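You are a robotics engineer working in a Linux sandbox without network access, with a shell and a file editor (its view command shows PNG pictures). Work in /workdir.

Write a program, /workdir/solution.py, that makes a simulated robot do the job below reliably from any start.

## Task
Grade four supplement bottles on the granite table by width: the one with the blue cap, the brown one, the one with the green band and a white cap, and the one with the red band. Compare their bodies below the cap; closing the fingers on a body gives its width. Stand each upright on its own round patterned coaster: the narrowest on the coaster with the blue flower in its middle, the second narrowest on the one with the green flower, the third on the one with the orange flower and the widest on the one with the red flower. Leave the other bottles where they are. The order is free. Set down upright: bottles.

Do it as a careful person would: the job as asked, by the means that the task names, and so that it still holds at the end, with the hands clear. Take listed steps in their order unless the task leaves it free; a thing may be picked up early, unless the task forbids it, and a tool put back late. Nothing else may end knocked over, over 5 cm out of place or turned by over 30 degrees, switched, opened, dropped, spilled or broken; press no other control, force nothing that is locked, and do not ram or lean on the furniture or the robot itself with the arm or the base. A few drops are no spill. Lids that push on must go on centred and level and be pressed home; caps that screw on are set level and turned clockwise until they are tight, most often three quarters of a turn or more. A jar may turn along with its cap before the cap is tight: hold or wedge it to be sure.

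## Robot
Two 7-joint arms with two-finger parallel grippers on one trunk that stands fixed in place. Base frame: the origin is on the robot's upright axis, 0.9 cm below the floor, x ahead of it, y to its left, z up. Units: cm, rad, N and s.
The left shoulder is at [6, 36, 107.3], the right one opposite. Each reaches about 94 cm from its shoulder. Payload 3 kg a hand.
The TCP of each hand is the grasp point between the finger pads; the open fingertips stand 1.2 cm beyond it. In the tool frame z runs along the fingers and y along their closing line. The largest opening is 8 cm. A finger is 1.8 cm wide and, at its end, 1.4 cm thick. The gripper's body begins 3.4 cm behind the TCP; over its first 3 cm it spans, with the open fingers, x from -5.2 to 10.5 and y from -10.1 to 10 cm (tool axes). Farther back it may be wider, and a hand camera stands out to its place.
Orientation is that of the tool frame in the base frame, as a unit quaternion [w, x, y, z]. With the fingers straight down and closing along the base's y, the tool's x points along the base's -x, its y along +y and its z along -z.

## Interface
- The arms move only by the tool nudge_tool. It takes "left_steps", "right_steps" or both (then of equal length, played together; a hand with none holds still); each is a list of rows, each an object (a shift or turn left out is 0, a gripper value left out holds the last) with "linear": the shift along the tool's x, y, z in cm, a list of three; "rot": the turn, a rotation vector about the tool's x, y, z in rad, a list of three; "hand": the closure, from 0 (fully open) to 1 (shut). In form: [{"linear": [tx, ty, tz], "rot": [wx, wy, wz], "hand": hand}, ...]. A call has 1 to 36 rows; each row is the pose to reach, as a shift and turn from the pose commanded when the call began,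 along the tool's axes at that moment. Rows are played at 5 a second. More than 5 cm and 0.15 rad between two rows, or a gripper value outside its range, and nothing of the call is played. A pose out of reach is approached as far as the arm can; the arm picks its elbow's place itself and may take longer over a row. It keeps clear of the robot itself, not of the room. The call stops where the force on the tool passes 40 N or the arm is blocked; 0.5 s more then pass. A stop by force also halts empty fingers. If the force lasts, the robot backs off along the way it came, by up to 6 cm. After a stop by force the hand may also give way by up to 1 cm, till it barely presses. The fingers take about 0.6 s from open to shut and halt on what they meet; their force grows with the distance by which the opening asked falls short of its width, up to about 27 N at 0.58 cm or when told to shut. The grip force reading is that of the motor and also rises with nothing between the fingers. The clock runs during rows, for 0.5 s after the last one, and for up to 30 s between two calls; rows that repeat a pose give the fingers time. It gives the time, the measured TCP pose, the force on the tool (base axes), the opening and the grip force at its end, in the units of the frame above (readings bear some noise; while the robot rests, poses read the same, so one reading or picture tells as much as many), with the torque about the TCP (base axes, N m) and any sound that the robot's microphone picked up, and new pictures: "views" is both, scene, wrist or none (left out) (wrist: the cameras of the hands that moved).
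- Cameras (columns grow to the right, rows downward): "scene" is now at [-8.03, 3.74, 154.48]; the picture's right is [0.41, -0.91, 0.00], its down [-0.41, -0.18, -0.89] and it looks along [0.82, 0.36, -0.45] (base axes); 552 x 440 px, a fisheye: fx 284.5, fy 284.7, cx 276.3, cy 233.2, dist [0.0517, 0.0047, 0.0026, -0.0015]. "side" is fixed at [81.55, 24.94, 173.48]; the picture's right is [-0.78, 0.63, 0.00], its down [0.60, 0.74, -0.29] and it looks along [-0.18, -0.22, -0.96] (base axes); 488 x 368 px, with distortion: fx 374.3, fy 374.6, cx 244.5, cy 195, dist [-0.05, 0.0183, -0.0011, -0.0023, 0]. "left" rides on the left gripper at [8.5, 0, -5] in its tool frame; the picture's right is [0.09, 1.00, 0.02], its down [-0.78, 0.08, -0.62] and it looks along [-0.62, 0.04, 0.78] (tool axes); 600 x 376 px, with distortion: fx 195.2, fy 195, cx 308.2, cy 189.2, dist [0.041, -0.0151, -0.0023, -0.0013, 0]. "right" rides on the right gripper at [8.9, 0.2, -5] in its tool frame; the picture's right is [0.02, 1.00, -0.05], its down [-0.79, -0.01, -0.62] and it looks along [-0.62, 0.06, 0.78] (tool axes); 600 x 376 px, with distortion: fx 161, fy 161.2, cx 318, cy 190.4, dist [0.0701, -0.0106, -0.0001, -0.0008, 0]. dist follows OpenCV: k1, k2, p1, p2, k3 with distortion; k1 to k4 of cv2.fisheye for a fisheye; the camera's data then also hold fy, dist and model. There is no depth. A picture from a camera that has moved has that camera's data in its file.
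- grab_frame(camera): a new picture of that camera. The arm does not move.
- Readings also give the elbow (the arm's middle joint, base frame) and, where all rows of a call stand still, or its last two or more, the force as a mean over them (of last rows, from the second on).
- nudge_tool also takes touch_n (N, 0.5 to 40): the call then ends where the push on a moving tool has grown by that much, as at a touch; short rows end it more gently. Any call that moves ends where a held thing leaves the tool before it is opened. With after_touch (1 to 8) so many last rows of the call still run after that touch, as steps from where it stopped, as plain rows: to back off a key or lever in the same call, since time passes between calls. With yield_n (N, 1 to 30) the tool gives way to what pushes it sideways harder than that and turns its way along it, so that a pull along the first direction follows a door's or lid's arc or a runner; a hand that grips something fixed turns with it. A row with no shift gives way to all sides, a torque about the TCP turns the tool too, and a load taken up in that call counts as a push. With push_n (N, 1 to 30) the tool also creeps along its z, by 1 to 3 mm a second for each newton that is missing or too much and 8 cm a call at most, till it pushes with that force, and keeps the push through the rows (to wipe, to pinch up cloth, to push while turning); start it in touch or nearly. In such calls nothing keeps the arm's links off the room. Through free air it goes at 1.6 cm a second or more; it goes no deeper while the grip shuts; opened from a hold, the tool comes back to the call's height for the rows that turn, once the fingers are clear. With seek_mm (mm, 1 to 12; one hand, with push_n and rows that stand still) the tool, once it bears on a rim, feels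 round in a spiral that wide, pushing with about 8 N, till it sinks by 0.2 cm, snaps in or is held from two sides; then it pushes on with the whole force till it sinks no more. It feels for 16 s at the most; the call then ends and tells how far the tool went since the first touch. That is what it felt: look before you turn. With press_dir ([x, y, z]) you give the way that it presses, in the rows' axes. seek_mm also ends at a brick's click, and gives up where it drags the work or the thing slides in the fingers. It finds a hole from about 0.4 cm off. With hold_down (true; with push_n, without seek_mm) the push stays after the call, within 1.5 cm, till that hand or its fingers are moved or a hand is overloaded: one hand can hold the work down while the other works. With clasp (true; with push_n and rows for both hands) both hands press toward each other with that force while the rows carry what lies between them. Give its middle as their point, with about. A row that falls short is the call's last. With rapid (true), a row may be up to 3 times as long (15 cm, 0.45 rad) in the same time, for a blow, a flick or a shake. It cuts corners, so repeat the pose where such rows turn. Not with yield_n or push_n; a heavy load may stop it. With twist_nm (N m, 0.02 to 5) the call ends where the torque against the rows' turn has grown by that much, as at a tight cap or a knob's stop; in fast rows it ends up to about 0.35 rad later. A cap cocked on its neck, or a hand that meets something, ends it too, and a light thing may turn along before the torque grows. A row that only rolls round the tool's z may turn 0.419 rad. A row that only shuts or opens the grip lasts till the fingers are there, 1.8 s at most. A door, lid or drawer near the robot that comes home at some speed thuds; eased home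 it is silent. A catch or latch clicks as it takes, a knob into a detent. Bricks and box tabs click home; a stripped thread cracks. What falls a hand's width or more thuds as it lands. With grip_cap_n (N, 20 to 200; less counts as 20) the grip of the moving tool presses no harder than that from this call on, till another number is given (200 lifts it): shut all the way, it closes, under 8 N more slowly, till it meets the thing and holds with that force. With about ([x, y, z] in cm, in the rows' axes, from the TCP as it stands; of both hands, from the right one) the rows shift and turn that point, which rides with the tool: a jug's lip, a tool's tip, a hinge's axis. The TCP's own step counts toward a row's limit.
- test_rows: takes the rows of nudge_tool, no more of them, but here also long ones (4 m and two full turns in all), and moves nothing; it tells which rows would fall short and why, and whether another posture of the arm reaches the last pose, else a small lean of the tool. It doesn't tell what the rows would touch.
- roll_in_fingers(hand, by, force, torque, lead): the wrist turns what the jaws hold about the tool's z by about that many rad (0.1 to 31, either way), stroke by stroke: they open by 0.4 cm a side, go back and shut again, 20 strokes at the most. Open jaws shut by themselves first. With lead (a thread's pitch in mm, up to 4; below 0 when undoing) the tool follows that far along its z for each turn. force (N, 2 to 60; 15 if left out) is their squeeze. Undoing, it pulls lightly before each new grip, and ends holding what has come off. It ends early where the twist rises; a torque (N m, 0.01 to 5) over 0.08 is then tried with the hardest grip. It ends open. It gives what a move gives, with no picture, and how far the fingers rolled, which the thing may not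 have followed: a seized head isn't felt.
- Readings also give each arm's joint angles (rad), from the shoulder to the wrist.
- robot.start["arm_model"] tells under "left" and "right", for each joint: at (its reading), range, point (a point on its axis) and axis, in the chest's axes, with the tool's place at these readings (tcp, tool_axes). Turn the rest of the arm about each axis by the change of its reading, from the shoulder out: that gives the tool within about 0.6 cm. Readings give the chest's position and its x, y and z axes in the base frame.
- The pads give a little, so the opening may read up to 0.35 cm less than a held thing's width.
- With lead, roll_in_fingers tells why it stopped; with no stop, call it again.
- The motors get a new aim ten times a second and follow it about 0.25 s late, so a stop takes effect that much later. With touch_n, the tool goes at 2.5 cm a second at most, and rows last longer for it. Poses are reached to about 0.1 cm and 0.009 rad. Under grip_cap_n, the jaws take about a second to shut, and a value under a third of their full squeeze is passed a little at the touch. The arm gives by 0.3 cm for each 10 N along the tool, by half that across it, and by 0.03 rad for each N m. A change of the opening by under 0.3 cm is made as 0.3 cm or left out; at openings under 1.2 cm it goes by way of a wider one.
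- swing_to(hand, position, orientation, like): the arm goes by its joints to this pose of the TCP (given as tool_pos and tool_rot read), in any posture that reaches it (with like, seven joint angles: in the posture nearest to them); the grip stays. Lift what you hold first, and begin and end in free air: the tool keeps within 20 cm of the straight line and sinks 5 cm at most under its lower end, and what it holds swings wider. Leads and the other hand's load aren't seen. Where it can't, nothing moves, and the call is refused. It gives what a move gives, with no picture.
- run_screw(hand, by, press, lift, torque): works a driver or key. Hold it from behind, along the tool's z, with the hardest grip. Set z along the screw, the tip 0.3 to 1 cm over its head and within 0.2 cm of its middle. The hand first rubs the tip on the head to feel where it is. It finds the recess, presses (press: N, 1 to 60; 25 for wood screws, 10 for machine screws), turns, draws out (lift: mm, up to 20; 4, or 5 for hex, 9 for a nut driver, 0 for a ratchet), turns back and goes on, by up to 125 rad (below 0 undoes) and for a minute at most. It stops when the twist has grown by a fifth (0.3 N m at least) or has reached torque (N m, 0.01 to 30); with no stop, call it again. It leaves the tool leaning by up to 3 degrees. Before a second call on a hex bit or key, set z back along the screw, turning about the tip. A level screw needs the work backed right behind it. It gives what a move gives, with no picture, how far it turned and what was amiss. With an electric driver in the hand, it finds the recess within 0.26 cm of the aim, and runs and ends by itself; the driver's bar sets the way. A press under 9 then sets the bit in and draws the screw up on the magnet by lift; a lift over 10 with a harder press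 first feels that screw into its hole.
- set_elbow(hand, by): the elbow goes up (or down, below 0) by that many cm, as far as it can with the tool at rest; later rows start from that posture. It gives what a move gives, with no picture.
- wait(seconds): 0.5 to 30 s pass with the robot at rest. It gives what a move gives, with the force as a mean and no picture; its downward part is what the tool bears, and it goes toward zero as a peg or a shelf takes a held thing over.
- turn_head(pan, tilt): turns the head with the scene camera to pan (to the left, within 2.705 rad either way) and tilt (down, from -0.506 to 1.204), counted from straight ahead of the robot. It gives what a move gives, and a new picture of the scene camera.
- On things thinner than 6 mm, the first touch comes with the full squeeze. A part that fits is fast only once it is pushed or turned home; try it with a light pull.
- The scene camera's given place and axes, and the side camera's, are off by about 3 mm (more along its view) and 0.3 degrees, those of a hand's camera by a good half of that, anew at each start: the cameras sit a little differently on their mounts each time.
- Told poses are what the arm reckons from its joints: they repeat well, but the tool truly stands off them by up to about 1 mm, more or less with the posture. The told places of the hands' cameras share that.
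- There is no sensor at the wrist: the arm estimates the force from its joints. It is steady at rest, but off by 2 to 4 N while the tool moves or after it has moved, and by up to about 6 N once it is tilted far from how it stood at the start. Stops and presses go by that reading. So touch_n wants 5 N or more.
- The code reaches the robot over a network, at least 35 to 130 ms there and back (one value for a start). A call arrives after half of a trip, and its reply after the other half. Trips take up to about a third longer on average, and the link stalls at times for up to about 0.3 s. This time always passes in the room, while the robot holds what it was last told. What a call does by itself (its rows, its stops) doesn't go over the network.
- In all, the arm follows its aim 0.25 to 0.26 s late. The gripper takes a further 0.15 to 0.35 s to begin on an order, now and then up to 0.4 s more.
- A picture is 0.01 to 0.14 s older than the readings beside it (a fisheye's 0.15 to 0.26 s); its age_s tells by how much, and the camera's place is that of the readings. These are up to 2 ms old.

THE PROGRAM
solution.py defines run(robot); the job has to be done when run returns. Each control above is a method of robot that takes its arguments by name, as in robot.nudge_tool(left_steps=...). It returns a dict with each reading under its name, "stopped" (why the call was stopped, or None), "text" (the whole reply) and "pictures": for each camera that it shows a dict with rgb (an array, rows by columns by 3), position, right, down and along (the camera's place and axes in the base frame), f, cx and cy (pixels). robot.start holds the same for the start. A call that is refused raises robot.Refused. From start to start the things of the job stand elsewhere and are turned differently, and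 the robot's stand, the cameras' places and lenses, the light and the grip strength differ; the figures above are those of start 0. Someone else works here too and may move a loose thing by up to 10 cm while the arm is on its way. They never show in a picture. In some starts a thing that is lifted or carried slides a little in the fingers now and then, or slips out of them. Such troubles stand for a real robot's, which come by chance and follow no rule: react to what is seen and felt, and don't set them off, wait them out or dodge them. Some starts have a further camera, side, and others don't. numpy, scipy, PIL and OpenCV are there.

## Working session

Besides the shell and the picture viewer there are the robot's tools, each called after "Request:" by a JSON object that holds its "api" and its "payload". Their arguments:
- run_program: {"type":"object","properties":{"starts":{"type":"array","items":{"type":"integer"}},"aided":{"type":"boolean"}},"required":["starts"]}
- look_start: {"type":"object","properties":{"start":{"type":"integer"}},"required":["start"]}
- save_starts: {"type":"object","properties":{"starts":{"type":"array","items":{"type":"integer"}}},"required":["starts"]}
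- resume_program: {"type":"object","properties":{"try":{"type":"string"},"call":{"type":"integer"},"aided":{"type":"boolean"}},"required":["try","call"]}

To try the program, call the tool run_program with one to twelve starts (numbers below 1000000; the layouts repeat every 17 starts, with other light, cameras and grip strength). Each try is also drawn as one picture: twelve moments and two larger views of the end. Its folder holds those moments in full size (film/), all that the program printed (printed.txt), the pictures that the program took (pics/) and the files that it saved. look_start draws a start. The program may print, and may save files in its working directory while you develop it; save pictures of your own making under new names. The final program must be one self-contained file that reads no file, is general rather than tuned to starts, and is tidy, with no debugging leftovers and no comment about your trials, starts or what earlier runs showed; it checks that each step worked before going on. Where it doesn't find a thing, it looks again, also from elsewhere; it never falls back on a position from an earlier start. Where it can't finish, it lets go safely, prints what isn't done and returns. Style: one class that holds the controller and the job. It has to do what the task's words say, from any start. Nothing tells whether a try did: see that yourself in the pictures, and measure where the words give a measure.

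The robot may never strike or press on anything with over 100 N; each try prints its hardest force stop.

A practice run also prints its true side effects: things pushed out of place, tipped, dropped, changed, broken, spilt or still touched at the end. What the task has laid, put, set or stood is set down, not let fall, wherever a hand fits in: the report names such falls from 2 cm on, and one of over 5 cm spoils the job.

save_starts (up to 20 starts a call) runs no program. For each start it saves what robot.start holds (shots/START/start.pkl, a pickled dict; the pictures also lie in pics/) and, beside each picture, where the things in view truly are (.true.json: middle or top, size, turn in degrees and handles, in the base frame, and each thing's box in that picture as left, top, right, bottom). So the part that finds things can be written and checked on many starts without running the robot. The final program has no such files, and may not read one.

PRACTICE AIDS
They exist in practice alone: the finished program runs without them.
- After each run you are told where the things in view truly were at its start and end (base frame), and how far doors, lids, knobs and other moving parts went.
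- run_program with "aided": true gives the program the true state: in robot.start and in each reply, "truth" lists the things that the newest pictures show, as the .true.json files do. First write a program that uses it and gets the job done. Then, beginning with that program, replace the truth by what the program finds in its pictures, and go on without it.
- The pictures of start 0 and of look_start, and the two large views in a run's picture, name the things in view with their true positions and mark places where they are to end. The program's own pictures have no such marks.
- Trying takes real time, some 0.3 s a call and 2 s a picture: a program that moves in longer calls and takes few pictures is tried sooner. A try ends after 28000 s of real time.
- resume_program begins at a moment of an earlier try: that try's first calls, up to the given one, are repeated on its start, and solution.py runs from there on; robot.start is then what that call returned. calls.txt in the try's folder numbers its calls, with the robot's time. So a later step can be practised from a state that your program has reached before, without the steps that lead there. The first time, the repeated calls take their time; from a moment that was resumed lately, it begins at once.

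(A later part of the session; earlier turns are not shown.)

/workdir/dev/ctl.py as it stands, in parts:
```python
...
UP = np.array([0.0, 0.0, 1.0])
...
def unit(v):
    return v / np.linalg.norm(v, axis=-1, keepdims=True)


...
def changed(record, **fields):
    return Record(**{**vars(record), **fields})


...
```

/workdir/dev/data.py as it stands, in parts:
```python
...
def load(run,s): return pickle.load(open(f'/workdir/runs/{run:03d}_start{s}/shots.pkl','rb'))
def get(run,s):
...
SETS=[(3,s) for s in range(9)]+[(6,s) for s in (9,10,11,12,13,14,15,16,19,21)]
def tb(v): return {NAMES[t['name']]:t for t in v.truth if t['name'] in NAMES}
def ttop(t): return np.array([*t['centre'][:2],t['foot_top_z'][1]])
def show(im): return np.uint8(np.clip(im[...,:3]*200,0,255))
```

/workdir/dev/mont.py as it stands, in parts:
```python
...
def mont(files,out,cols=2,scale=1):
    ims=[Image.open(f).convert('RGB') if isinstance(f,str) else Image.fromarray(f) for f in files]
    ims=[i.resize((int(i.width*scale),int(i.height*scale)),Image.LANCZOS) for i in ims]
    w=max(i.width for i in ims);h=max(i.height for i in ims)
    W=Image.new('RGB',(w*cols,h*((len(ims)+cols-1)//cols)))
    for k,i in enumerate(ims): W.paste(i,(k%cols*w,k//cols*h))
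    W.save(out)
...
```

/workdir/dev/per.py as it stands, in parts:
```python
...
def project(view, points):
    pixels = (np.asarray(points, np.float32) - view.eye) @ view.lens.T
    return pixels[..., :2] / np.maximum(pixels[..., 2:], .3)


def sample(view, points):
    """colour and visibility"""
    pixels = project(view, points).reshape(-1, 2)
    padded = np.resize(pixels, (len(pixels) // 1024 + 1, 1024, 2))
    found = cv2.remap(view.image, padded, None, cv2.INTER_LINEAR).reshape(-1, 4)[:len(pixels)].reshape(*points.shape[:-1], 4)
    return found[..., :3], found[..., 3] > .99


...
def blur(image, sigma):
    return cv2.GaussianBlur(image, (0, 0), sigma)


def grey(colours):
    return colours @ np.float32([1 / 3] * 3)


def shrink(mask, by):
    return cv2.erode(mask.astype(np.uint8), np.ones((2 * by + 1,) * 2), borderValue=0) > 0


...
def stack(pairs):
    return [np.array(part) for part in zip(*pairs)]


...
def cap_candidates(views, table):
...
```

```bash
cd /workdir; cat dev/aided.py; cat dev/per.py; cat dev/data.py; cat dev/mont.py; cat dev/t1.py
```

```text
from ctl import *
import pickle,time
NAMES={'zinc bottle':'blue cap','fish oil bottle':'brown','magnesium bottle':'green band','biotin bottle':'red band'}
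CAP={'blue cap':2.1,'brown':1.9,'green band':2.0,'red band':1.35}
class Aided(Grader):
    def __init__(s,robot):
        super().__init__(robot); s.shots=[]; s.T={}; s.tag='start'; s.n=0; s.note(robot.start)
    def note(s,r):
        for t in r.get('truth') or []:
            k=t['name']
            if k=='tile coaster':
                ks=[q for q in s.T if q[0]=='coaster']
                d=[np.linalg.norm(np.subtract(s.T[q]['centre'],t['centre'])) for q in ks]
                k=ks[np.argmin(d)] if ks and (min(d)<4 or len(ks)==4) else ('coaster',len(ks))
            if 'placemat' in k or 'napkin' in k: continue
            if k in s.T and np.linalg.norm(np.subtract(s.T[k]['centre'],t['centre']))>.6 and not(s.tag.split(':')[0] in('lift','carry','lower') and NAMES.get(k)==s.tag.split(':')[1]):
                print('MOVED',s.n,s.tag,k,s.T[k]['centre'],t['centre'],t['tilt'],r.get('left_tool_pos'),r.get('right_tool_pos'),r.get('t'))
            s.T[k]=t
        for c,p in (r.get('pictures') or {}).items():
            s.shots.append(dict(p,cam=c,tag=s.tag,truth=list(s.T.values()),state={k:v for k,v in s.state.items() if k not in('pictures','truth','text')}))
        if r.get('stopped') and not s.tag.startswith('lower'): print('STOP',s.n,s.tag,r['stopped'])
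    def call(s,c,**k):
        r=super().call(c,**k); s.n+=1; s.note(r); return r
    def off_table(s,p): return np.maximum(0,60-p[...,0])
    def free_spots(s):
        X,Y=np.meshgrid(np.arange(62,80.),np.arange(-4,18.)); P=np.c_[X.ravel(),Y.ravel(),np.full(X.size,s.table)]
        room=np.min([s.clutter_distance(P+UP)]+[bottle_distance(b,P+UP) for b in s.bottles.values()]+[np.linalg.norm(P-c,axis=1)-3 for c in s.coasters.values()],0)
        far=np.max([np.linalg.norm((P-a.points[0])[:,:2],axis=1) for a in s.arms.values()],0)
        sc=np.minimum(room,8)-.4*np.maximum(0,far-78)
        return [P[sc.argmax()]] if room[sc.argmax()]>4.5 else []
    def world(s):
        if s.table is None: s.table=s.T['biotin bottle']['foot_top_z'][0]
        for k,n in NAMES.items():
            t=s.T[k]; s.bottles[n]=Record(name=n,top=np.array([*t['centre'][:2],t['foot_top_z'][1]]),axis=UP,height=t['size'][2],radius=t['size'][0]/2,cap=CAP[n],tilt=t['tilt'])
        if not hasattr(s,'ck'):
            ks=sorted([k for k in s.T if k[0]=='coaster'],key=lambda k:-s.T[k]['centre'][1]); x=lambda k:s.T[k]['centre'][0]
            s.ck=sorted(ks[:2],key=x)+sorted(ks[2:],key=x)
        s.coasters={f:np.array([*s.T[k]['centre'][:2],s.T[k]['foot_top_z'][1]]) for f,k in zip(FLOWERS,s.ck)}
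    def clut(s):
        o=np.array([40,-50,s.table]); G=np.stack(np.meshgrid(np.arange(170),np.arange(240),np.arange(70),indexing='ij'),-1)*.5+o; occ=np.zeros(G.shape[:3],bool); occ[-1,-1,0]=True
        for k,t in s.T.items():
            if k in NAMES or k[0]=='coaster': continue
            occ|=(np.hypot(G[...,0]-t['centre'][0],G[...,1]-t['centre'][1])<max(t['size'][:2])/2)&(G[...,2]<t['foot_top_z'][1])
        s.clutter=Record(origin=o,cell=.5,distance=ndimage.distance_transform_edt(~occ)*.5)
    def survey(s):
        s.tag='survey'
        for i,(x,l,r,t) in enumerate(SURVEY):
            g={h:s.outward(h,x,y,t) for h,y in zip(HANDS,(l,r))}
            if i==0:
                for h in HANDS:
                    if s.table: s.rise(h)
                for h in HANDS:
                    if not s.swing(h,*g[h]): print('swing short')
            elif not s.move(g): print('survey short',i)
            for h in HANDS: s.call('grab_frame',camera=h)
        s.world(); s.clut()
    def inhand(s,h,n):
        k=[k for k in NAMES if NAMES[k]==n][0]; p,R=s.pose(h); t=s.T[k]
        return np.round((t['centre']-p)@R,1).tolist(),t['tilt'],s.state[h+'_finger_gap']
    def do(s,st):
        h,n=st.hand,st.name; b=s.bottles[n]; pos,rot=st.take
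        s.tag='go:'+n
        s.park(HANDS[h=='left']); s.rise(h)
        if not s.swing(h,s.highest(h,pos,rot,HIGH),rot): print('swing short')
        s.tag='hover:'+n
        if not s.move({h:(np.array([*pos[:2],s.table+HOVER]),rot)},views='wrist'): print('hover short')
        s.world()
        if np.linalg.norm(s.bottles[n].top-b.top)>.5: return False
        s.tag='down:'+n
        ok=s.move({h:(pos,rot)},pace=.5,touch_n=8,views='wrist'); s.world()
        if np.linalg.norm(s.bottles[n].top-b.top)>.5: return False
        e=np.round(s.pose(h)[0]-pos,2)
        s.tag='close:'+n
        if n not in s.widths: s.widths[n]=s.grip(h,1,20); print('width',n,h,st.tilt,s.widths[n],ok,e,round(st.cost,1))
        if st.to is None: s.grip(h,0); s.tag='up:'+n; s.rise(h); return True
        s.grip(h,1); log=[s.inhand(h,n)]
        turn=Rotation.from_matrix(st.put[1]@rot.T).as_rotvec()[2]; want=st.roll*s.arms[h].axes[6][2]
        turn+=2*np.pi*np.round((want-turn)/2/np.pi)
        ro=s.route(h,b,st.put[0],turn); print('carry',n,h,st.tilt,'final',st.final,'cost',round(st.cost,1),'h',ro.height,'room',round(ro.room,1),np.array(ro.bend),round(turn,1))
        for i,g in enumerate(ro.poses):
            s.tag=('carry:' if i else 'lift:')+n
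            ok=s.move({h:g},pace=2 if i else 1,views='wrist'); log.append(s.inhand(h,n))
            if not ok:
                print('FAIL',i,log,np.round(s.pose(h)[0]-g[0],1),s.state['text'].split('\n')[-1])
                if s.state[h+'_finger_gap']<1 or s.state['stopped']:
                    s.tag='lost:'+n; s.call('wait',seconds=1); s.call('grab_frame',camera=h); print(s.inhand(h,n)); s.grip(h,0); return False
        s.tag='lower:'+n
        s.move({h:(st.put[0]-1.0*UP,st.put[1])},pace=.15,touch_n=7); log.append(s.inhand(h,n))
        if np.ptp([l[0] for l in log],axis=0).max()>.25: print('SLID',log)
        print('  down',np.round(s.pose(h)[0]-st.put[0],2),s.state[h+'_contact_force'],bool(s.state['stopped']))
        s.tag='open:'+n; s.grip(h,0); s.rise(h,HOVER); s.call('grab_frame',camera=h); s.world()
        return True
    def go(s):
        s.survey()
        for _ in range(16):
            if any(b.tilt>20 for b in s.bottles.values()): print('LYING'); return
            goals={}
            if len(s.widths)==4:
                goals={n:s.coasters[f] for n,f in zip(sorted(s.widths,key=s.widths.get),FLOWERS) if np.linalg.norm((s.bottles[n].top-s.coasters[f])[:2])>1.2}
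                if not goals: break
            st=s.next_step(goals)
            if st is None: print('NO PLAN'); break
            if not s.do(st): s.survey()
        s.survey()
def run(robot):
    a=Aided(robot); t0=time.time()
    try: a.go()
    finally: pickle.dump(a.shots,open('shots.pkl','wb')); print('real',round(time.time()-t0))
from ctl import *
AREA = (50, 118, -38, 58)


def rotation(quaternion):
    w, x, y, z = quaternion
    return Rotation.from_quat([x, y, z, w]).as_matrix()


def project(view, points):
    pixels = (np.asarray(points, np.float32) - view.eye) @ view.lens.T
    return pixels[..., :2] / np.maximum(pixels[..., 2:], .3)


def sample(view, points):
    """colour and visibility"""
    pixels = project(view, points).reshape(-1, 2)
    padded = np.resize(pixels, (len(pixels) // 1024 + 1, 1024, 2))
    found = cv2.remap(view.image, padded, None, cv2.INTER_LINEAR).reshape(-1, 4)[:len(pixels)].reshape(*points.shape[:-1], 4)
    return found[..., :3], found[..., 3] > .99


def plan_view(view, z, cell, area=AREA):
    plane = view.lens @ np.column_stack([[0, cell, 0], [cell, 0, 0], [area[0], area[2], z] - view.eye])
    size = round((area[3] - area[2]) / cell), round((area[1] - area[0]) / cell)
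    found = cv2.warpPerspective(view.image, plane, size, flags=cv2.INTER_LINEAR | cv2.WARP_INVERSE_MAP)
    ahead = plane[2, 0] * np.arange(size[0]) + plane[2, 1] * np.arange(size[1])[:, None] + plane[2, 2] > 0
    return found[..., :3], (found[..., 3] > .99) & ahead


def blur(image, sigma):
    return cv2.GaussianBlur(image, (0, 0), sigma)


def grey(colours):
    return colours @ np.float32([1 / 3] * 3)


def shrink(mask, by):
    return cv2.erode(mask.astype(np.uint8), np.ones((2 * by + 1,) * 2), borderValue=0) > 0


def median(values, seen, share=.5):
    """over the first axis, of the seen"""
    seen = seen.reshape(seen.shape + (1,) * (values.ndim - seen.ndim))
    ranked = np.sort(np.where(seen, values, np.inf), 0)
    rank = np.maximum(seen.sum(0, keepdims=True) - 1, 0) * share
    middle = sum(np.take_along_axis(ranked, f(rank).astype(int), 0)[0] for f in (np.floor, np.ceil)) / 2
    return np.nan_to_num(middle, posinf=0)


def stack(pairs):
    return [np.array(part) for part in zip(*pairs)]


def mount(view, error):
    view.eye = (view.eye + view.tool @ error[:3]).astype(np.float32)
    view.lens = (view.lens @ Rotation.from_rotvec(-view.tool @ error[3:]).as_matrix()).astype(np.float32)


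def make_view(picture, hand, state):
    inner = np.array([[picture["f"], 0, picture["cx"]], [0, picture.get("fy", picture["f"]), picture["cy"]], [0, 0, 1]])
    image = np.dstack([picture["rgb"] / 255, np.ones(picture["rgb"].shape[:2])]).astype(np.float32)
    dist = np.array(picture.get("dist", np.zeros(4)), float)
    if picture.get("model") == "fisheye":
        image = cv2.fisheye.undistortImage(image, inner, dist, Knew=inner)
    else:
        image = cv2.undistort(image, inner, dist)
    view = Record(hand=hand, image=image, tool=rotation(state[hand + "_tool_rot"]), eye=np.float32(picture["position"]),
                  lens=np.float32(inner @ [picture["right"], picture["down"], picture["along"]]))
    half = state[hand + "_finger_gap"] / 2
    finger = ((-.2, 1.4), (1.5, 1.4), (-.2, -1.2), (2.8, -2.6), (2.8, -4), (.3, -4))
    parts = [[(x, side * (half + y), z) for x in (-1.1, 1.1) for y, z in finger] for side in (-1, 1)]
    parts.append(list(itertools.product((-2, 2.4), (-10.5, 10.5), (-3.3, -7))))
    seen = (image[..., 3] > .99).astype(np.uint8)
    for part in parts:
        corners = project(view, state[hand + "_tool_pos"] + np.array(part) @ view.tool.T)
        cv2.fillConvexPoly(seen, cv2.convexHull(corners.astype(np.int32)), 0)
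    image[..., 3] = shrink(seen, 2)
    return view


def colour_cast(views, z):
    colours, seen = stack(plan_view(view, z, .5, (62, 100, -20, 45)) for view in views)
    colours = colours[seen & (colours.max(-1) < .98)] + .01
    return np.median(colours / grey(colours)[:, None], 0)


def balance(view, cast):
    colours = np.minimum(view.image[..., :3] / cast, 1 / cast.max())
    view.image[..., :3] = colours / np.percentile(grey(colours)[view.image[..., 3] > 0], 80)


def speckle(view, z, cell, area=AREA):
    colours, seen = plan_view(view, z, cell, area)
    detail = blur(grey(colours), 1) - blur(grey(colours), 4)
    seen = shrink(seen, 4)
    return detail / np.sqrt(blur(detail ** 2, 5) + .016 ** 2) * seen, seen


def agreement(views, z, area=AREA):
    """pairwise correlation"""
    detail, seen = stack(speckle(view, z, .25, area) for view in views)
    count = seen.sum(0)
    return (detail.sum(0) ** 2 - (detail ** 2).sum(0)) / np.maximum(count * (count - 1), 6)


def summit(left, middle, right):
    return .5 * (left - right) / min(left - 2 * middle + right, -1e-6)


def calibrate(views, z):
    cell, unknowns, total = .2, 13 + 6 * len(views), np.zeros(12)
    prior = np.r_[([.2] * 3 + [.003] * 3) * 2, 5, ([.03] * 3 + [.0005] * 3) * len(views)] ** -2.0
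    for _ in range(2):
        detail, seen = stack(speckle(view, z, cell) for view in views)
        patches = []
        for i, j in itertools.product(*(range(16, n - 16, 12) for n in seen.shape[1:])):
            spot = np.array([AREA[0] + i * cell, AREA[2] + j * cell, z])
            able = np.flatnonzero(seen[:, i - 15:i + 16, j - 15:j + 16].all((1, 2)))
            if len(able) < 4:
                continue
            pattern = detail[min(able, key=lambda k: np.linalg.norm(views[k].eye - spot)), i - 10:i + 11, j - 10:j + 11]
            rates, shifts = [], []
            for k in able if pattern.std() > .7 else ():
                match = cv2.matchTemplate(detail[k, i - 15:i + 16, j - 15:j + 16], pattern, cv2.TM_CCOEFF_NORMED)
                a, b = np.unravel_index(match.argmax(), match.shape)
                if match[a, b] > .7 and 0 < a < 10 and 0 < b < 10:
                    shifts.append([a - 5 + summit(*match[a - 1:a + 2, b]), b - 5 + summit(*match[a, b - 1:b + 2])])
                    tool, ray = views[k].tool, spot - views[k].eye
                    flatten = np.c_[np.eye(2), -ray[:2] / ray[2]]
                    rate = np.zeros((2, unknowns))
                    rate[:, 12] = -flatten[:, 2]
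                    for first in (6 * HANDS.index(views[k].hand), 13 + 6 * k):
                        rate[:, first:first + 6] = flatten @ np.c_[tool, np.cross(tool.T, ray).T]
                    rates.append(rate)
            if len(rates) >= 4:
                patches.append(((rates - np.mean(rates, 0)).reshape(-1, unknowns), cell * (np.mean(shifts, 0) - shifts).ravel()))
        x = np.zeros(unknowns)
        for spread in (.3, .1, .05, .03, .03):
            normal, pull = np.diag(prior), -prior * np.r_[total, np.zeros(unknowns - 12)]
            for rate, shift in patches:
                weight = (.05 * (1 + np.mean((rate @ x - shift) ** 2) / spread ** 2)) ** -2
                normal, pull = normal + weight * rate.T @ rate, pull + weight * rate.T @ shift
            x = np.linalg.solve(normal, pull)
        z, total = z + x[12], total + x[:12]
        for view in views:
            mount(view, x[:12].reshape(2, 6)[HANDS.index(view.hand)])
    return z, dict(zip(HANDS, total.reshape(2, 6)))


def edge_field(views, z, cell, area=AREA):
    total, count = 0, 0
    for view in views:
        colours, seen = plan_view(view, z, cell, area)
        light = np.log(blur(grey(colours), .6) + .15)
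        slope = np.array([cv2.Sobel(light, -1, 0, 1), cv2.Sobel(light, -1, 1, 0)])
        seen = shrink(seen, 2)
        total, count = total + slope * (seen / (cv2.magnitude(*slope) + .35)), count + seen.astype(np.float32)
    return total / (count + 2)


def ring_response(field, radius):
    reach = int(radius + 3)
    offsets = np.mgrid[-reach:reach + 1, -reach:reach + 1]
    out = np.hypot(*offsets) + 1e-9
    weight = np.exp(-((out - radius) / .8) ** 2)
    return sum(cv2.filter2D(part, -1, offset / out * weight / weight.sum()) for part, offset in zip(field, offsets))


def peaks(score, apart, count):
    score, found = score.copy(), []
    for _ in range(count):
        i, j = np.unravel_index(score.argmax(), score.shape)
        found.append((i, j))
        cv2.circle(score, (int(j), int(i)), int(apart), -9, -1)
    return found


def cap_candidates(views, table):
    cell, heights, radii = .25, np.arange(6.5, 14, .35), np.arange(1.1, 2.7, .2)
    best = np.zeros(plan_view(views[0], table, cell)[1].shape + (4,), np.float32)
    for height in heights:
        field = edge_field(views, table + height, cell)
        for radius in radii:
            score = ring_response(field, radius / cell)
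            better = abs(score) * radius ** .3 > best[..., 0]
            best[better, 0] = abs(score[better]) * radius ** .3
            best[better, 3] = -np.sign(score[better])
            best[better, 1:3] = height, radius
    return [Record(top=np.array([AREA[0] + i * cell, AREA[2] + j * cell, table + best[i, j, 1]]), axis=UP, height=float(best[i, j, 1]),
                   cap=float(best[i, j, 2]), radius=1.22 * best[i, j, 2], score=best[i, j, 0], sign=best[i,j,3]) for i, j in peaks(best[..., 0], 2.5 / cell, 14)]
from per import *
import pickle,os,time,glob
from mont import mont
NAMES={'zinc bottle':'blue cap','fish oil bottle':'brown','magnesium bottle':'green band','biotin bottle':'red band'}
np.set_printoptions(suppress=True,linewidth=200,precision=2)
def load(run,s): return pickle.load(open(f'/workdir/runs/{run:03d}_start{s}/shots.pkl','rb'))
def get(run,s):
    sh=[x for x in load(run,s) if x['cam'] in HANDS]
    if run==3:
        d={}
        for x in sh[:14]:
            for t in x['truth']: d[t['name'],tuple(t['centre'])]=t
        for i,x in enumerate(sh): x['truth']=list(d.values()); x['tag']='start' if i<2 else 'survey' if i<14 else 'hover:'+['brown','green band','red band','blue cap'][i-14]
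    V=[]
    for x in sh:
        v=make_view(x,x['cam'],x['state']); v.tag=x['tag']; v.truth=x['truth']; v.state=x['state']; V.append(v)
    sv=[v for v in V if v.tag=='survey']; first=V[:2]+sv[:12]
    cast={h:colour_cast([v for v in first if v.hand==h],76.2) for h in HANDS}
    for v in V: balance(v,cast[v.hand])
    f=f'cache/c{run}_{s}.pkl'
    if not os.path.exists(f):
        c=[changed(v) for v in first]
        z=max(np.arange(72,81,.3),key=lambda z:agreement(c,z,(60,100,-10,35)).mean())
        pickle.dump(calibrate(c,z),open(f,'wb'))
    z,m=pickle.load(open(f,'rb'))
    for v in V: mount(v,m[v.hand])
    return Record(z=z,surveys=[sv[i:i+12] for i in range(0,len(sv)-11,12)],other=[v for v in V[2:] if v.tag!='survey'],name=f'{run}_{s}')
SETS=[(3,s) for s in range(9)]+[(6,s) for s in (9,10,11,12,13,14,15,16,19,21)]
def tb(v): return {NAMES[t['name']]:t for t in v.truth if t['name'] in NAMES}
def ttop(t): return np.array([*t['centre'][:2],t['foot_top_z'][1]])
def show(im): return np.uint8(np.clip(im[...,:3]*200,0,255))
import sys
from PIL import Image
def mont(files,out,cols=2,scale=1):
    ims=[Image.open(f).convert('RGB') if isinstance(f,str) else Image.fromarray(f) for f in files]
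    ims=[i.resize((int(i.width*scale),int(i.height*scale)),Image.LANCZOS) for i in ims]
    w=max(i.width for i in ims);h=max(i.height for i in ims)
    W=Image.new('RGB',(w*cols,h*((len(ims)+cols-1)//cols)))
    for k,i in enumerate(ims): W.paste(i,(k%cols*w,k//cols*h))
    W.save(out)
if __name__=='__main__': mont(sys.argv[4:],sys.argv[1],int(sys.argv[2]),float(sys.argv[3]))
from data import *
for k in SETS:
    D=get(*k)
    for vs in (D.surveys[0],D.surveys[-1])[:len(D.surveys)]:
        t0=time.time(); C=cap_candidates(vs,D.z); o=[]; used=set()
        for n,t in sorted(tb(vs[-1]).items()):
            d=[np.linalg.norm((c.top-ttop(t))[:2]) for c in C]; i=int(np.argmin(d)); c=C[i]
            o.append('%s #%d %.2f dz%.1f r%.1f'%(n[:3],i,c.score,c.top[2]-ttop(t)[2],c.cap) if d[i]<1 else n[:3]+' MISS')
        fp=[c for c in C if min(np.linalg.norm(c.top[:2]-t['centre'][:2]) for t in vs[-1].truth if 'bottle' in t['name'])>2.5]
        print(D.name,'%.2f'%(D.z-tb(D.surveys[0][0])['red band']['foot_top_z'][0]),' | '.join(o),'FP %.2f'%fp[0].score,np.round(fp[0].top),round(time.time()-t0,1))
```

```bash
cd /workdir/dev; cat > v1.py <<'E'
from data import *
import sys
D=get(int(sys.argv[1]),int(sys.argv[2]))
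mont([show(v.image) for v in D.surveys[int(sys.argv[3])]],'/workdir/m0.png',3,1)
print([v.tag for v in D.other])
E
time python v1.py 6 10 0
```

```text
['hover:blue cap', 'down:blue cap', 'hover:green band', 'down:green band', 'hover:red band', 'down:red band', 'hover:brown', 'down:brown', 'hover:blue cap', 'down:blue cap', 'lift:blue cap', 'carry:blue cap', 'carry:blue cap', 'carry:blue cap', 'open:blue cap', 'hover:green band', 'down:green band', 'lift:green band', 'carry:green band', 'carry:green band', 'carry:green band', 'open:green band', 'hover:red band', 'down:red band', 'lift:red band', 'carry:red band', 'carry:red band', 'carry:red band', 'open:red band', 'hover:brown', 'down:brown', 'lift:brown', 'carry:brown', 'carry:brown', 'carry:brown', 'open:brown']
real	0m2.130s
user	0m2.027s
sys	0m0.356s
```

View /workdir/m0.png

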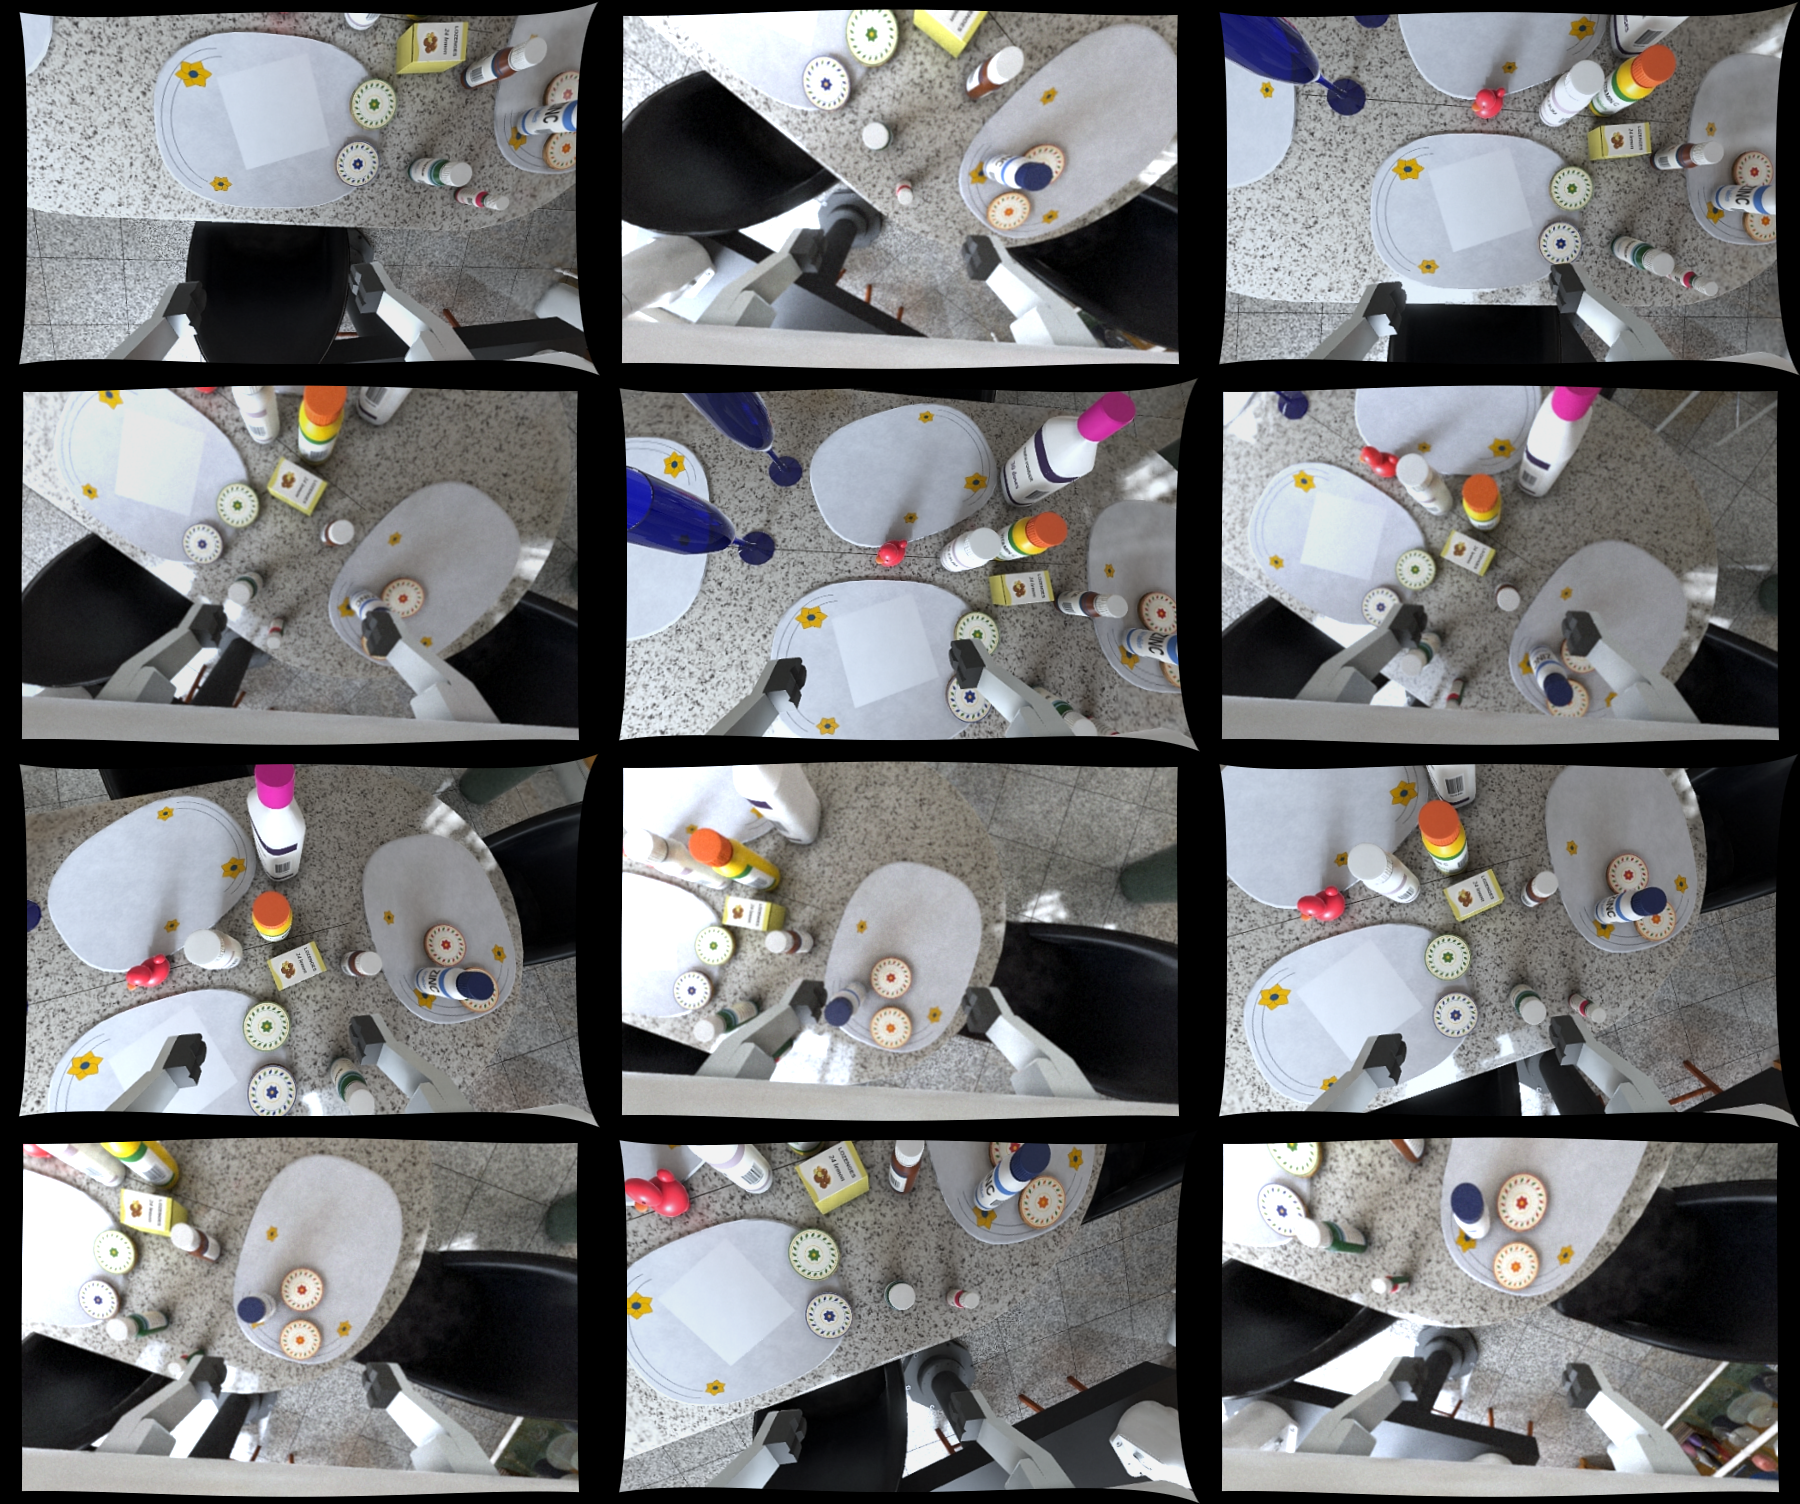

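```bash
cd /workdir/dev; cat > per2.py <<'E'
from per import *
CAP_DEPTH, SHOULDER_DEPTH = 1.7, 3.7

def facing(bottles, eye):
    to_eye = eye - bottles.top
    rise = (to_eye * bottles.axis).sum(-1, keepdims=True)
    level = to_eye - rise * bottles.axis + 1e-4
    front = unit(level)
    frame = np.stack([-bottles.axis + 0 * front, front, np.cross(bottles.axis, front)], -2)
    def place(depth, radius, angle):
        local = np.stack(np.broadcast_arrays(depth, radius * np.cos(angle), radius * np.sin(angle)), -1)
        return bottles.top[..., None, :] + local @ frame
    return place, rise, np.linalg.norm(level, axis=-1, keepdims=True)

def outline(bottles, eye):
    place, rise, away = facing(bottles, eye)
    pieces = []
    for radius, upper, lower, count in ((bottles.cap, 0, getattr(bottles,'cd',CAP_DEPTH), 4), (bottles.radius, SHOULDER_DEPTH, bottles.height, 11)):
        edge = np.arccos(np.minimum(radius / away, 1))
        along, around = np.linspace(0, 1, count), np.linspace(-1, 1, 15)
        pieces += [place(upper + (lower - upper) * along, radius, side * edge) for side in (-1, 1)]
        for depth, shown in ((upper, rise > -upper), (lower, rise < -lower)):
            pieces.append(place(depth, radius, np.where(shown, np.pi + (np.pi - edge) * around, edge * around)))
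    return pieces
E
cat > v2.py <<'E'
from data import *
from per2 import *
import sys
CAP={'blue cap':2.1,'brown':1.9,'green band':2.0,'red band':1.35}
def trueb(n,t): return Record(name=n,top=ttop(t),axis=UP,height=t['size'][2],radius=t['size'][0]/2,cap=CAP[n])
def crop(v,b,draw=True,S=220):
    mid=b.top-b.axis*b.height/2; c=project(v,mid); P=project(v,np.concatenate(outline(b,v.eye))); c=(P.max(0)+P.min(0))/2; h=np.ptp(P,axis=0).max()*.65
    k=S/2/h; im=cv2.warpAffine(show(v.image),np.float32([[k,0,S/2-k*c[0]],[0,k,S/2-k*c[1]]]),(S,S),flags=cv2.INTER_CUBIC)
    if draw:
        for p in (P-c)*k+S/2: cv2.circle(im,(int(p[0]*8),int(p[1]*8)),6,(255,0,255),-1,cv2.LINE_AA,3)
    return im
if __name__=='__main__':
    D=get(int(sys.argv[1]),int(sys.argv[2])); ims=[]
    for n,t in sorted(tb(D.surveys[0][0]).items()):
        b=trueb(n,t); vs=[v for v in D.surveys[0] if sample(v,b.top[None])[1][0]][:5]+[v for v in D.other if v.tag in('hover:'+n,'down:'+n)][:3]
        ims+=[crop(v,trueb(n,tb(v)[n])) for v in vs]
    mont(ims,'/workdir/m0.png',8,1)
E
time python v2.py 6 10
```

```text
real	0m1.653s
user	0m1.696s
sys	0m0.288s
```

View /workdir/m0.png

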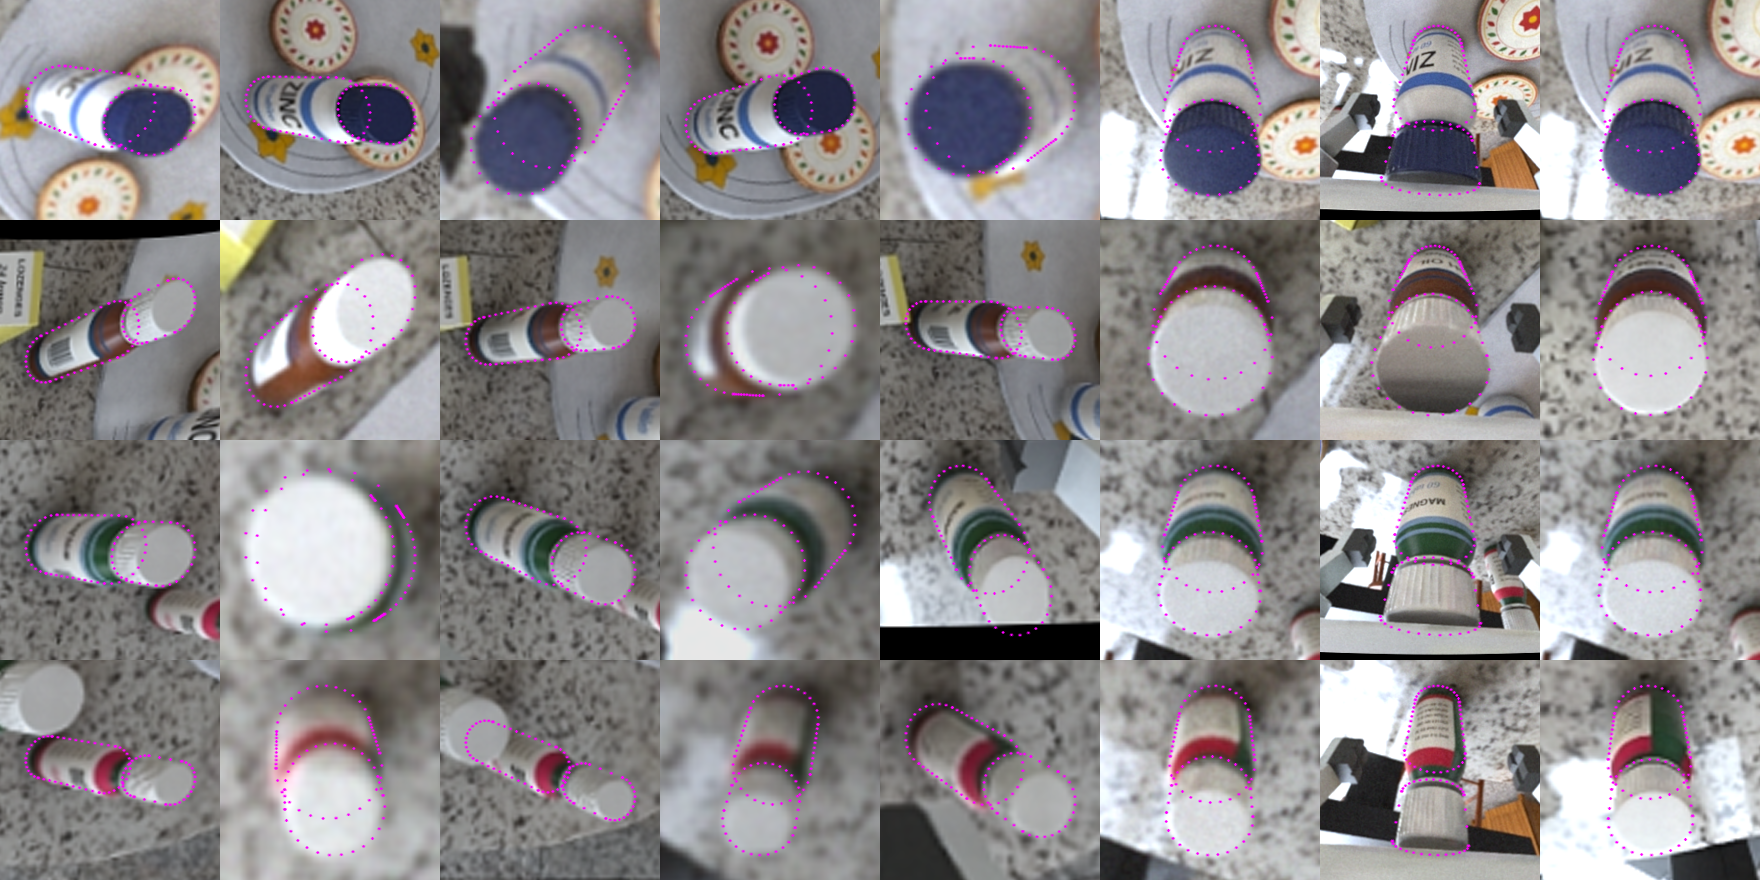

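```bash
cd /workdir/dev; cat > per2.py <<'E'
from per import *
CAP_DEPTH, SHOULDER_DEPTH = 1.7, 3.7
K=[.6,.7]

def lookup(image, pixels):
    flat = pixels.reshape(-1, 2)
    padded = np.resize(flat, (len(flat) // 1024 + 1, 1024, 2))
    found = cv2.remap(image, padded, None, cv2.INTER_LINEAR)
    return found.reshape(-1, image.shape[2])[:len(flat)].reshape(*pixels.shape[:-1], -1)

def add_edges(view):
    light = blur(np.sqrt(view.image[..., :3] + .05), K[1])
    slope = cv2.Sobel(light, -1, 1, 0) + 1j * cv2.Sobel(light, -1, 0, 1)
    size = np.sqrt(grey(abs(slope) ** 2)) + 1e-6
    seen = shrink(view.image[..., 3], 1)
    edge = -grey(slope ** 2) / size / (size + K[0]) * seen
    view.edges = np.dstack([edge.real, edge.imag, seen]).astype(np.float32)

def facing(bottles, eye):
    to_eye = eye - bottles.top
    rise = (to_eye * bottles.axis).sum(-1, keepdims=True)
    level = to_eye - rise * bottles.axis + 1e-4
    front = unit(level)
    frame = np.stack([-bottles.axis + 0 * front, front, np.cross(bottles.axis, front)], -2)
    def place(depth, radius, angle):
        local = np.stack(np.broadcast_arrays(depth, radius * np.cos(angle), radius * np.sin(angle)), -1)
        return bottles.top[..., None, :] + local @ frame
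    return place, rise, np.linalg.norm(level, axis=-1, keepdims=True)

def outline(bottles, eye):
    place, rise, away = facing(bottles, eye)
    pieces = []
    for radius, upper, lower, count in ((bottles.cap, 0, CAP_DEPTH, 4), (bottles.radius, SHOULDER_DEPTH, bottles.height, 11)):
        edge = np.arccos(np.minimum(radius / away, 1))
        along, around = np.linspace(0, 1, count), np.linspace(-1, 1, 17)
        pieces += [place(upper + (lower - upper) * along, radius, side * edge) for side in (-1, 1)]
        for depth, shown in ((lower, rise < -lower), (upper, rise > -upper)):
            pieces.append(place(depth, radius, np.where(shown, np.pi + (np.pi - edge) * around, edge * around)))
    return pieces[:-1]

def outline_score(bottles, views):
    total, weight = 0, 0
    for view in views:
        pieces = [project(view, piece) for piece in outline(bottles, view.eye)]
        steps = np.concatenate([np.diff(piece, axis=-2) for piece in pieces], -2) @ np.complex64([1, 1j])
        edges = lookup(view.edges, np.concatenate([piece[..., 1:, :] + piece[..., :-1, :] for piece in pieces], -2) / 2)
        length = abs(steps) + 1e-6
        share = length / length.sum(-1, keepdims=True)
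        way = (steps / length) ** 2
        total = total + ((edges[..., 0] * way.real + edges[..., 1] * way.imag) * share).sum(-1)
        weight = weight + (edges[..., 2] * share).sum(-1)
    return total / (weight + .1 * len(views))

def climb(score, spread, rounds=8, count=64):
    noise = np.random.default_rng(0).normal(size=(rounds, count, len(spread)))
    best, spread = np.zeros(len(spread)), np.array(spread, float)
    for draws in noise:
        tried = best + draws * spread
        elite = tried[np.argsort(-score(tried))[:count // 8]]
        best, spread = elite.mean(0), .5 * spread + .5 * elite.std(0)
    return best

def fit_shape(bottle, views):
    def varied(x):
        return changed(bottle, top=bottle.top + x[..., :3], cap=bottle.cap + x[..., 3:4], radius=bottle.radius + x[..., 3:4] + x[..., 4:5],
                       height=bottle.height + x[..., 2:3] + x[..., 5:])
    found = varied(climb(lambda x: outline_score(varied(x), views), [.25, .25, .8, .12, .1, .15], 12))
    found.score = outline_score(found, views)
    return found
E
cat > t2.py <<'E'
from data import *
from per2 import *
from v2 import trueb
import sys
K[:]=[float(a) for a in sys.argv[1:3]]
E={}
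for k in SETS:
    D=get(*k); vs=D.surveys[0]
    for v in vs: add_edges(v)
    f=f'cache/cand{D.name}.pkl'
    if not os.path.exists(f): pickle.dump(cap_candidates(vs,D.z),open(f,'wb'))
    C=pickle.load(open(f,'rb')); o=[]; t0=time.time()
    for n,t in sorted(tb(vs[-1]).items()):
        c=min(C,key=lambda c:np.linalg.norm((c.top-ttop(t))[:2])); T=trueb(n,t)
        c=changed(c,top=c.top+.7*UP,height=c.height+.7)
        b=fit_shape(c,vs); e=np.r_[b.top-T.top,b.cap-T.cap,b.radius-T.radius,b.height-T.height,b.score,outline_score(T,vs)]
        E.setdefault(n,[]).append(e)
        if abs(e[:3]).max()>.3: print(D.name,n,e)
print(time.time()-t0)
for n,e in E.items(): print(n,'\n',np.mean(e,0),'\n',np.std(e,0),'\n',np.min(e,0),'\n',np.max(e,0))
E
time python t2.py .6 .7
```

```text
3_0 blue cap [-0.07  0.05 -0.32 -0.01 -0.01 -0.36  0.39  0.31]
6_12 red band [-0.09 -0.01 -0.37 -0.02  0.01 -0.46  0.35  0.29]
6_19 green band [-0.07  0.04 -2.19  0.26 -0.08 -2.3   0.2   0.2 ]
6_21 green band [ 0.08 -0.07 -2.27  0.16  0.24 -1.91  0.13  0.2 ]
0.41359472274780273
blue cap 
 [-0.05 -0.06 -0.17  0.   -0.02 -0.28  0.38  0.34] 
 [0.06 0.05 0.08 0.01 0.03 0.13 0.02 0.03] 
 [-0.14 -0.17 -0.32 -0.02 -0.11 -0.51  0.34  0.28] 
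 [ 0.1   0.05 -0.01  0.02  0.03 -0.04  0.42  0.4 ]
brown 
 [-0.07 -0.01 -0.18  0.   -0.09 -0.38  0.31  0.28] 
 [0.05 0.06 0.07 0.01 0.05 0.08 0.03 0.03] 
 [-0.13 -0.14 -0.27 -0.03 -0.19 -0.51  0.25  0.22] 
 [ 0.03  0.17 -0.02  0.03  0.   -0.23  0.37  0.32]
green band 
 [-0.07 -0.02 -0.36 -0.   -0.06 -0.67  0.3   0.27] 
 [0.07 0.06 0.65 0.08 0.09 0.53 0.06 0.04] 
 [-0.18 -0.12 -2.27 -0.05 -0.16 -2.3   0.13  0.2 ] 
 [ 0.08  0.15  0.    0.26  0.24 -0.09  0.39  0.34]
red band 
 [-0.07 -0.02 -0.1  -0.06 -0.04 -0.33  0.28  0.24] 
 [0.07 0.07 0.11 0.01 0.07 0.21 0.04 0.04] 
 [-0.2  -0.13 -0.37 -0.09 -0.24 -0.82  0.21  0.17] 
 [ 0.11  0.16  0.09 -0.02  0.04 -0.02  0.35  0.3 ]
real	0m54.896s
user	0m58.521s
sys	0m2.836s
```

```bash
cd /workdir/dev; cat > v3.py <<'E'
from v2 import *
ims=[]
for k in ((6,19),(6,21)):
    D=get(*k); vs=D.surveys[0]; n='green band'; b=trueb(n,tb(vs[0])[n]); print([tb(v)[n]['centre'] for v in vs])
    C=pickle.load(open(f'cache/cand{D.name}.pkl','rb')); print(min(C,key=lambda c:np.linalg.norm((c.top-b.top)[:2])),b)
    ims+=[crop(v,b,S=250) for v in vs]
mont(ims,'/workdir/m0.png',6,1)
E
time python v3.py
```

```text
[[64.1, 24.5, 81.5], [64.1, 24.5, 81.5], [64.1, 24.5, 81.5], [64.1, 24.5, 81.5], [64.1, 24.5, 81.5], [64.1, 24.5, 81.5], [64.1, 24.5, 81.5], [64.1, 24.5, 81.5], [64.1, 24.5, 81.5], [64.1, 24.5, 81.5], [64.1, 24.5, 81.5], [64.1, 24.5, 81.5]]
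namespace(top=array([64.25, 24.5 , 83.46]), axis=array([0., 0., 1.]), height=6.5, cap=2.299999952316284, radius=np.float32(2.806), score=np.float32(0.40895316), sign=np.float32(-1.0)) namespace(name='green band', top=array([64.1, 24.5, 86.2]), axis=array([0., 0., 1.]), height=9.4, radius=2.4, cap=2.0)
[[62.0, 22.5, 81.0], [62.0, 22.5, 81.0], [62.0, 22.5, 81.0], [62.0, 22.5, 81.0], [62.0, 22.5, 81.0], [62.0, 22.5, 81.0], [62.0, 22.5, 81.0], [62.0, 22.5, 81.0], [62.0, 22.5, 81.0], [62.0, 22.5, 81.0], [62.0, 22.5, 81.0], [62.0, 22.5, 81.0]]
namespace(top=array([62.  , 22.5 , 82.89]), axis=array([0., 0., 1.]), height=6.5, cap=2.5, radius=np.float32(3.0500002), score=np.float32(0.39336544), sign=np.float32(-1.0)) namespace(name='green band', top=array([62. , 22.5, 85.7]), axis=array([0., 0., 1.]), height=9.4, radius=2.4, cap=2.0)
real	0m2.273s
user	0m2.153s
sys	0m0.565s
```

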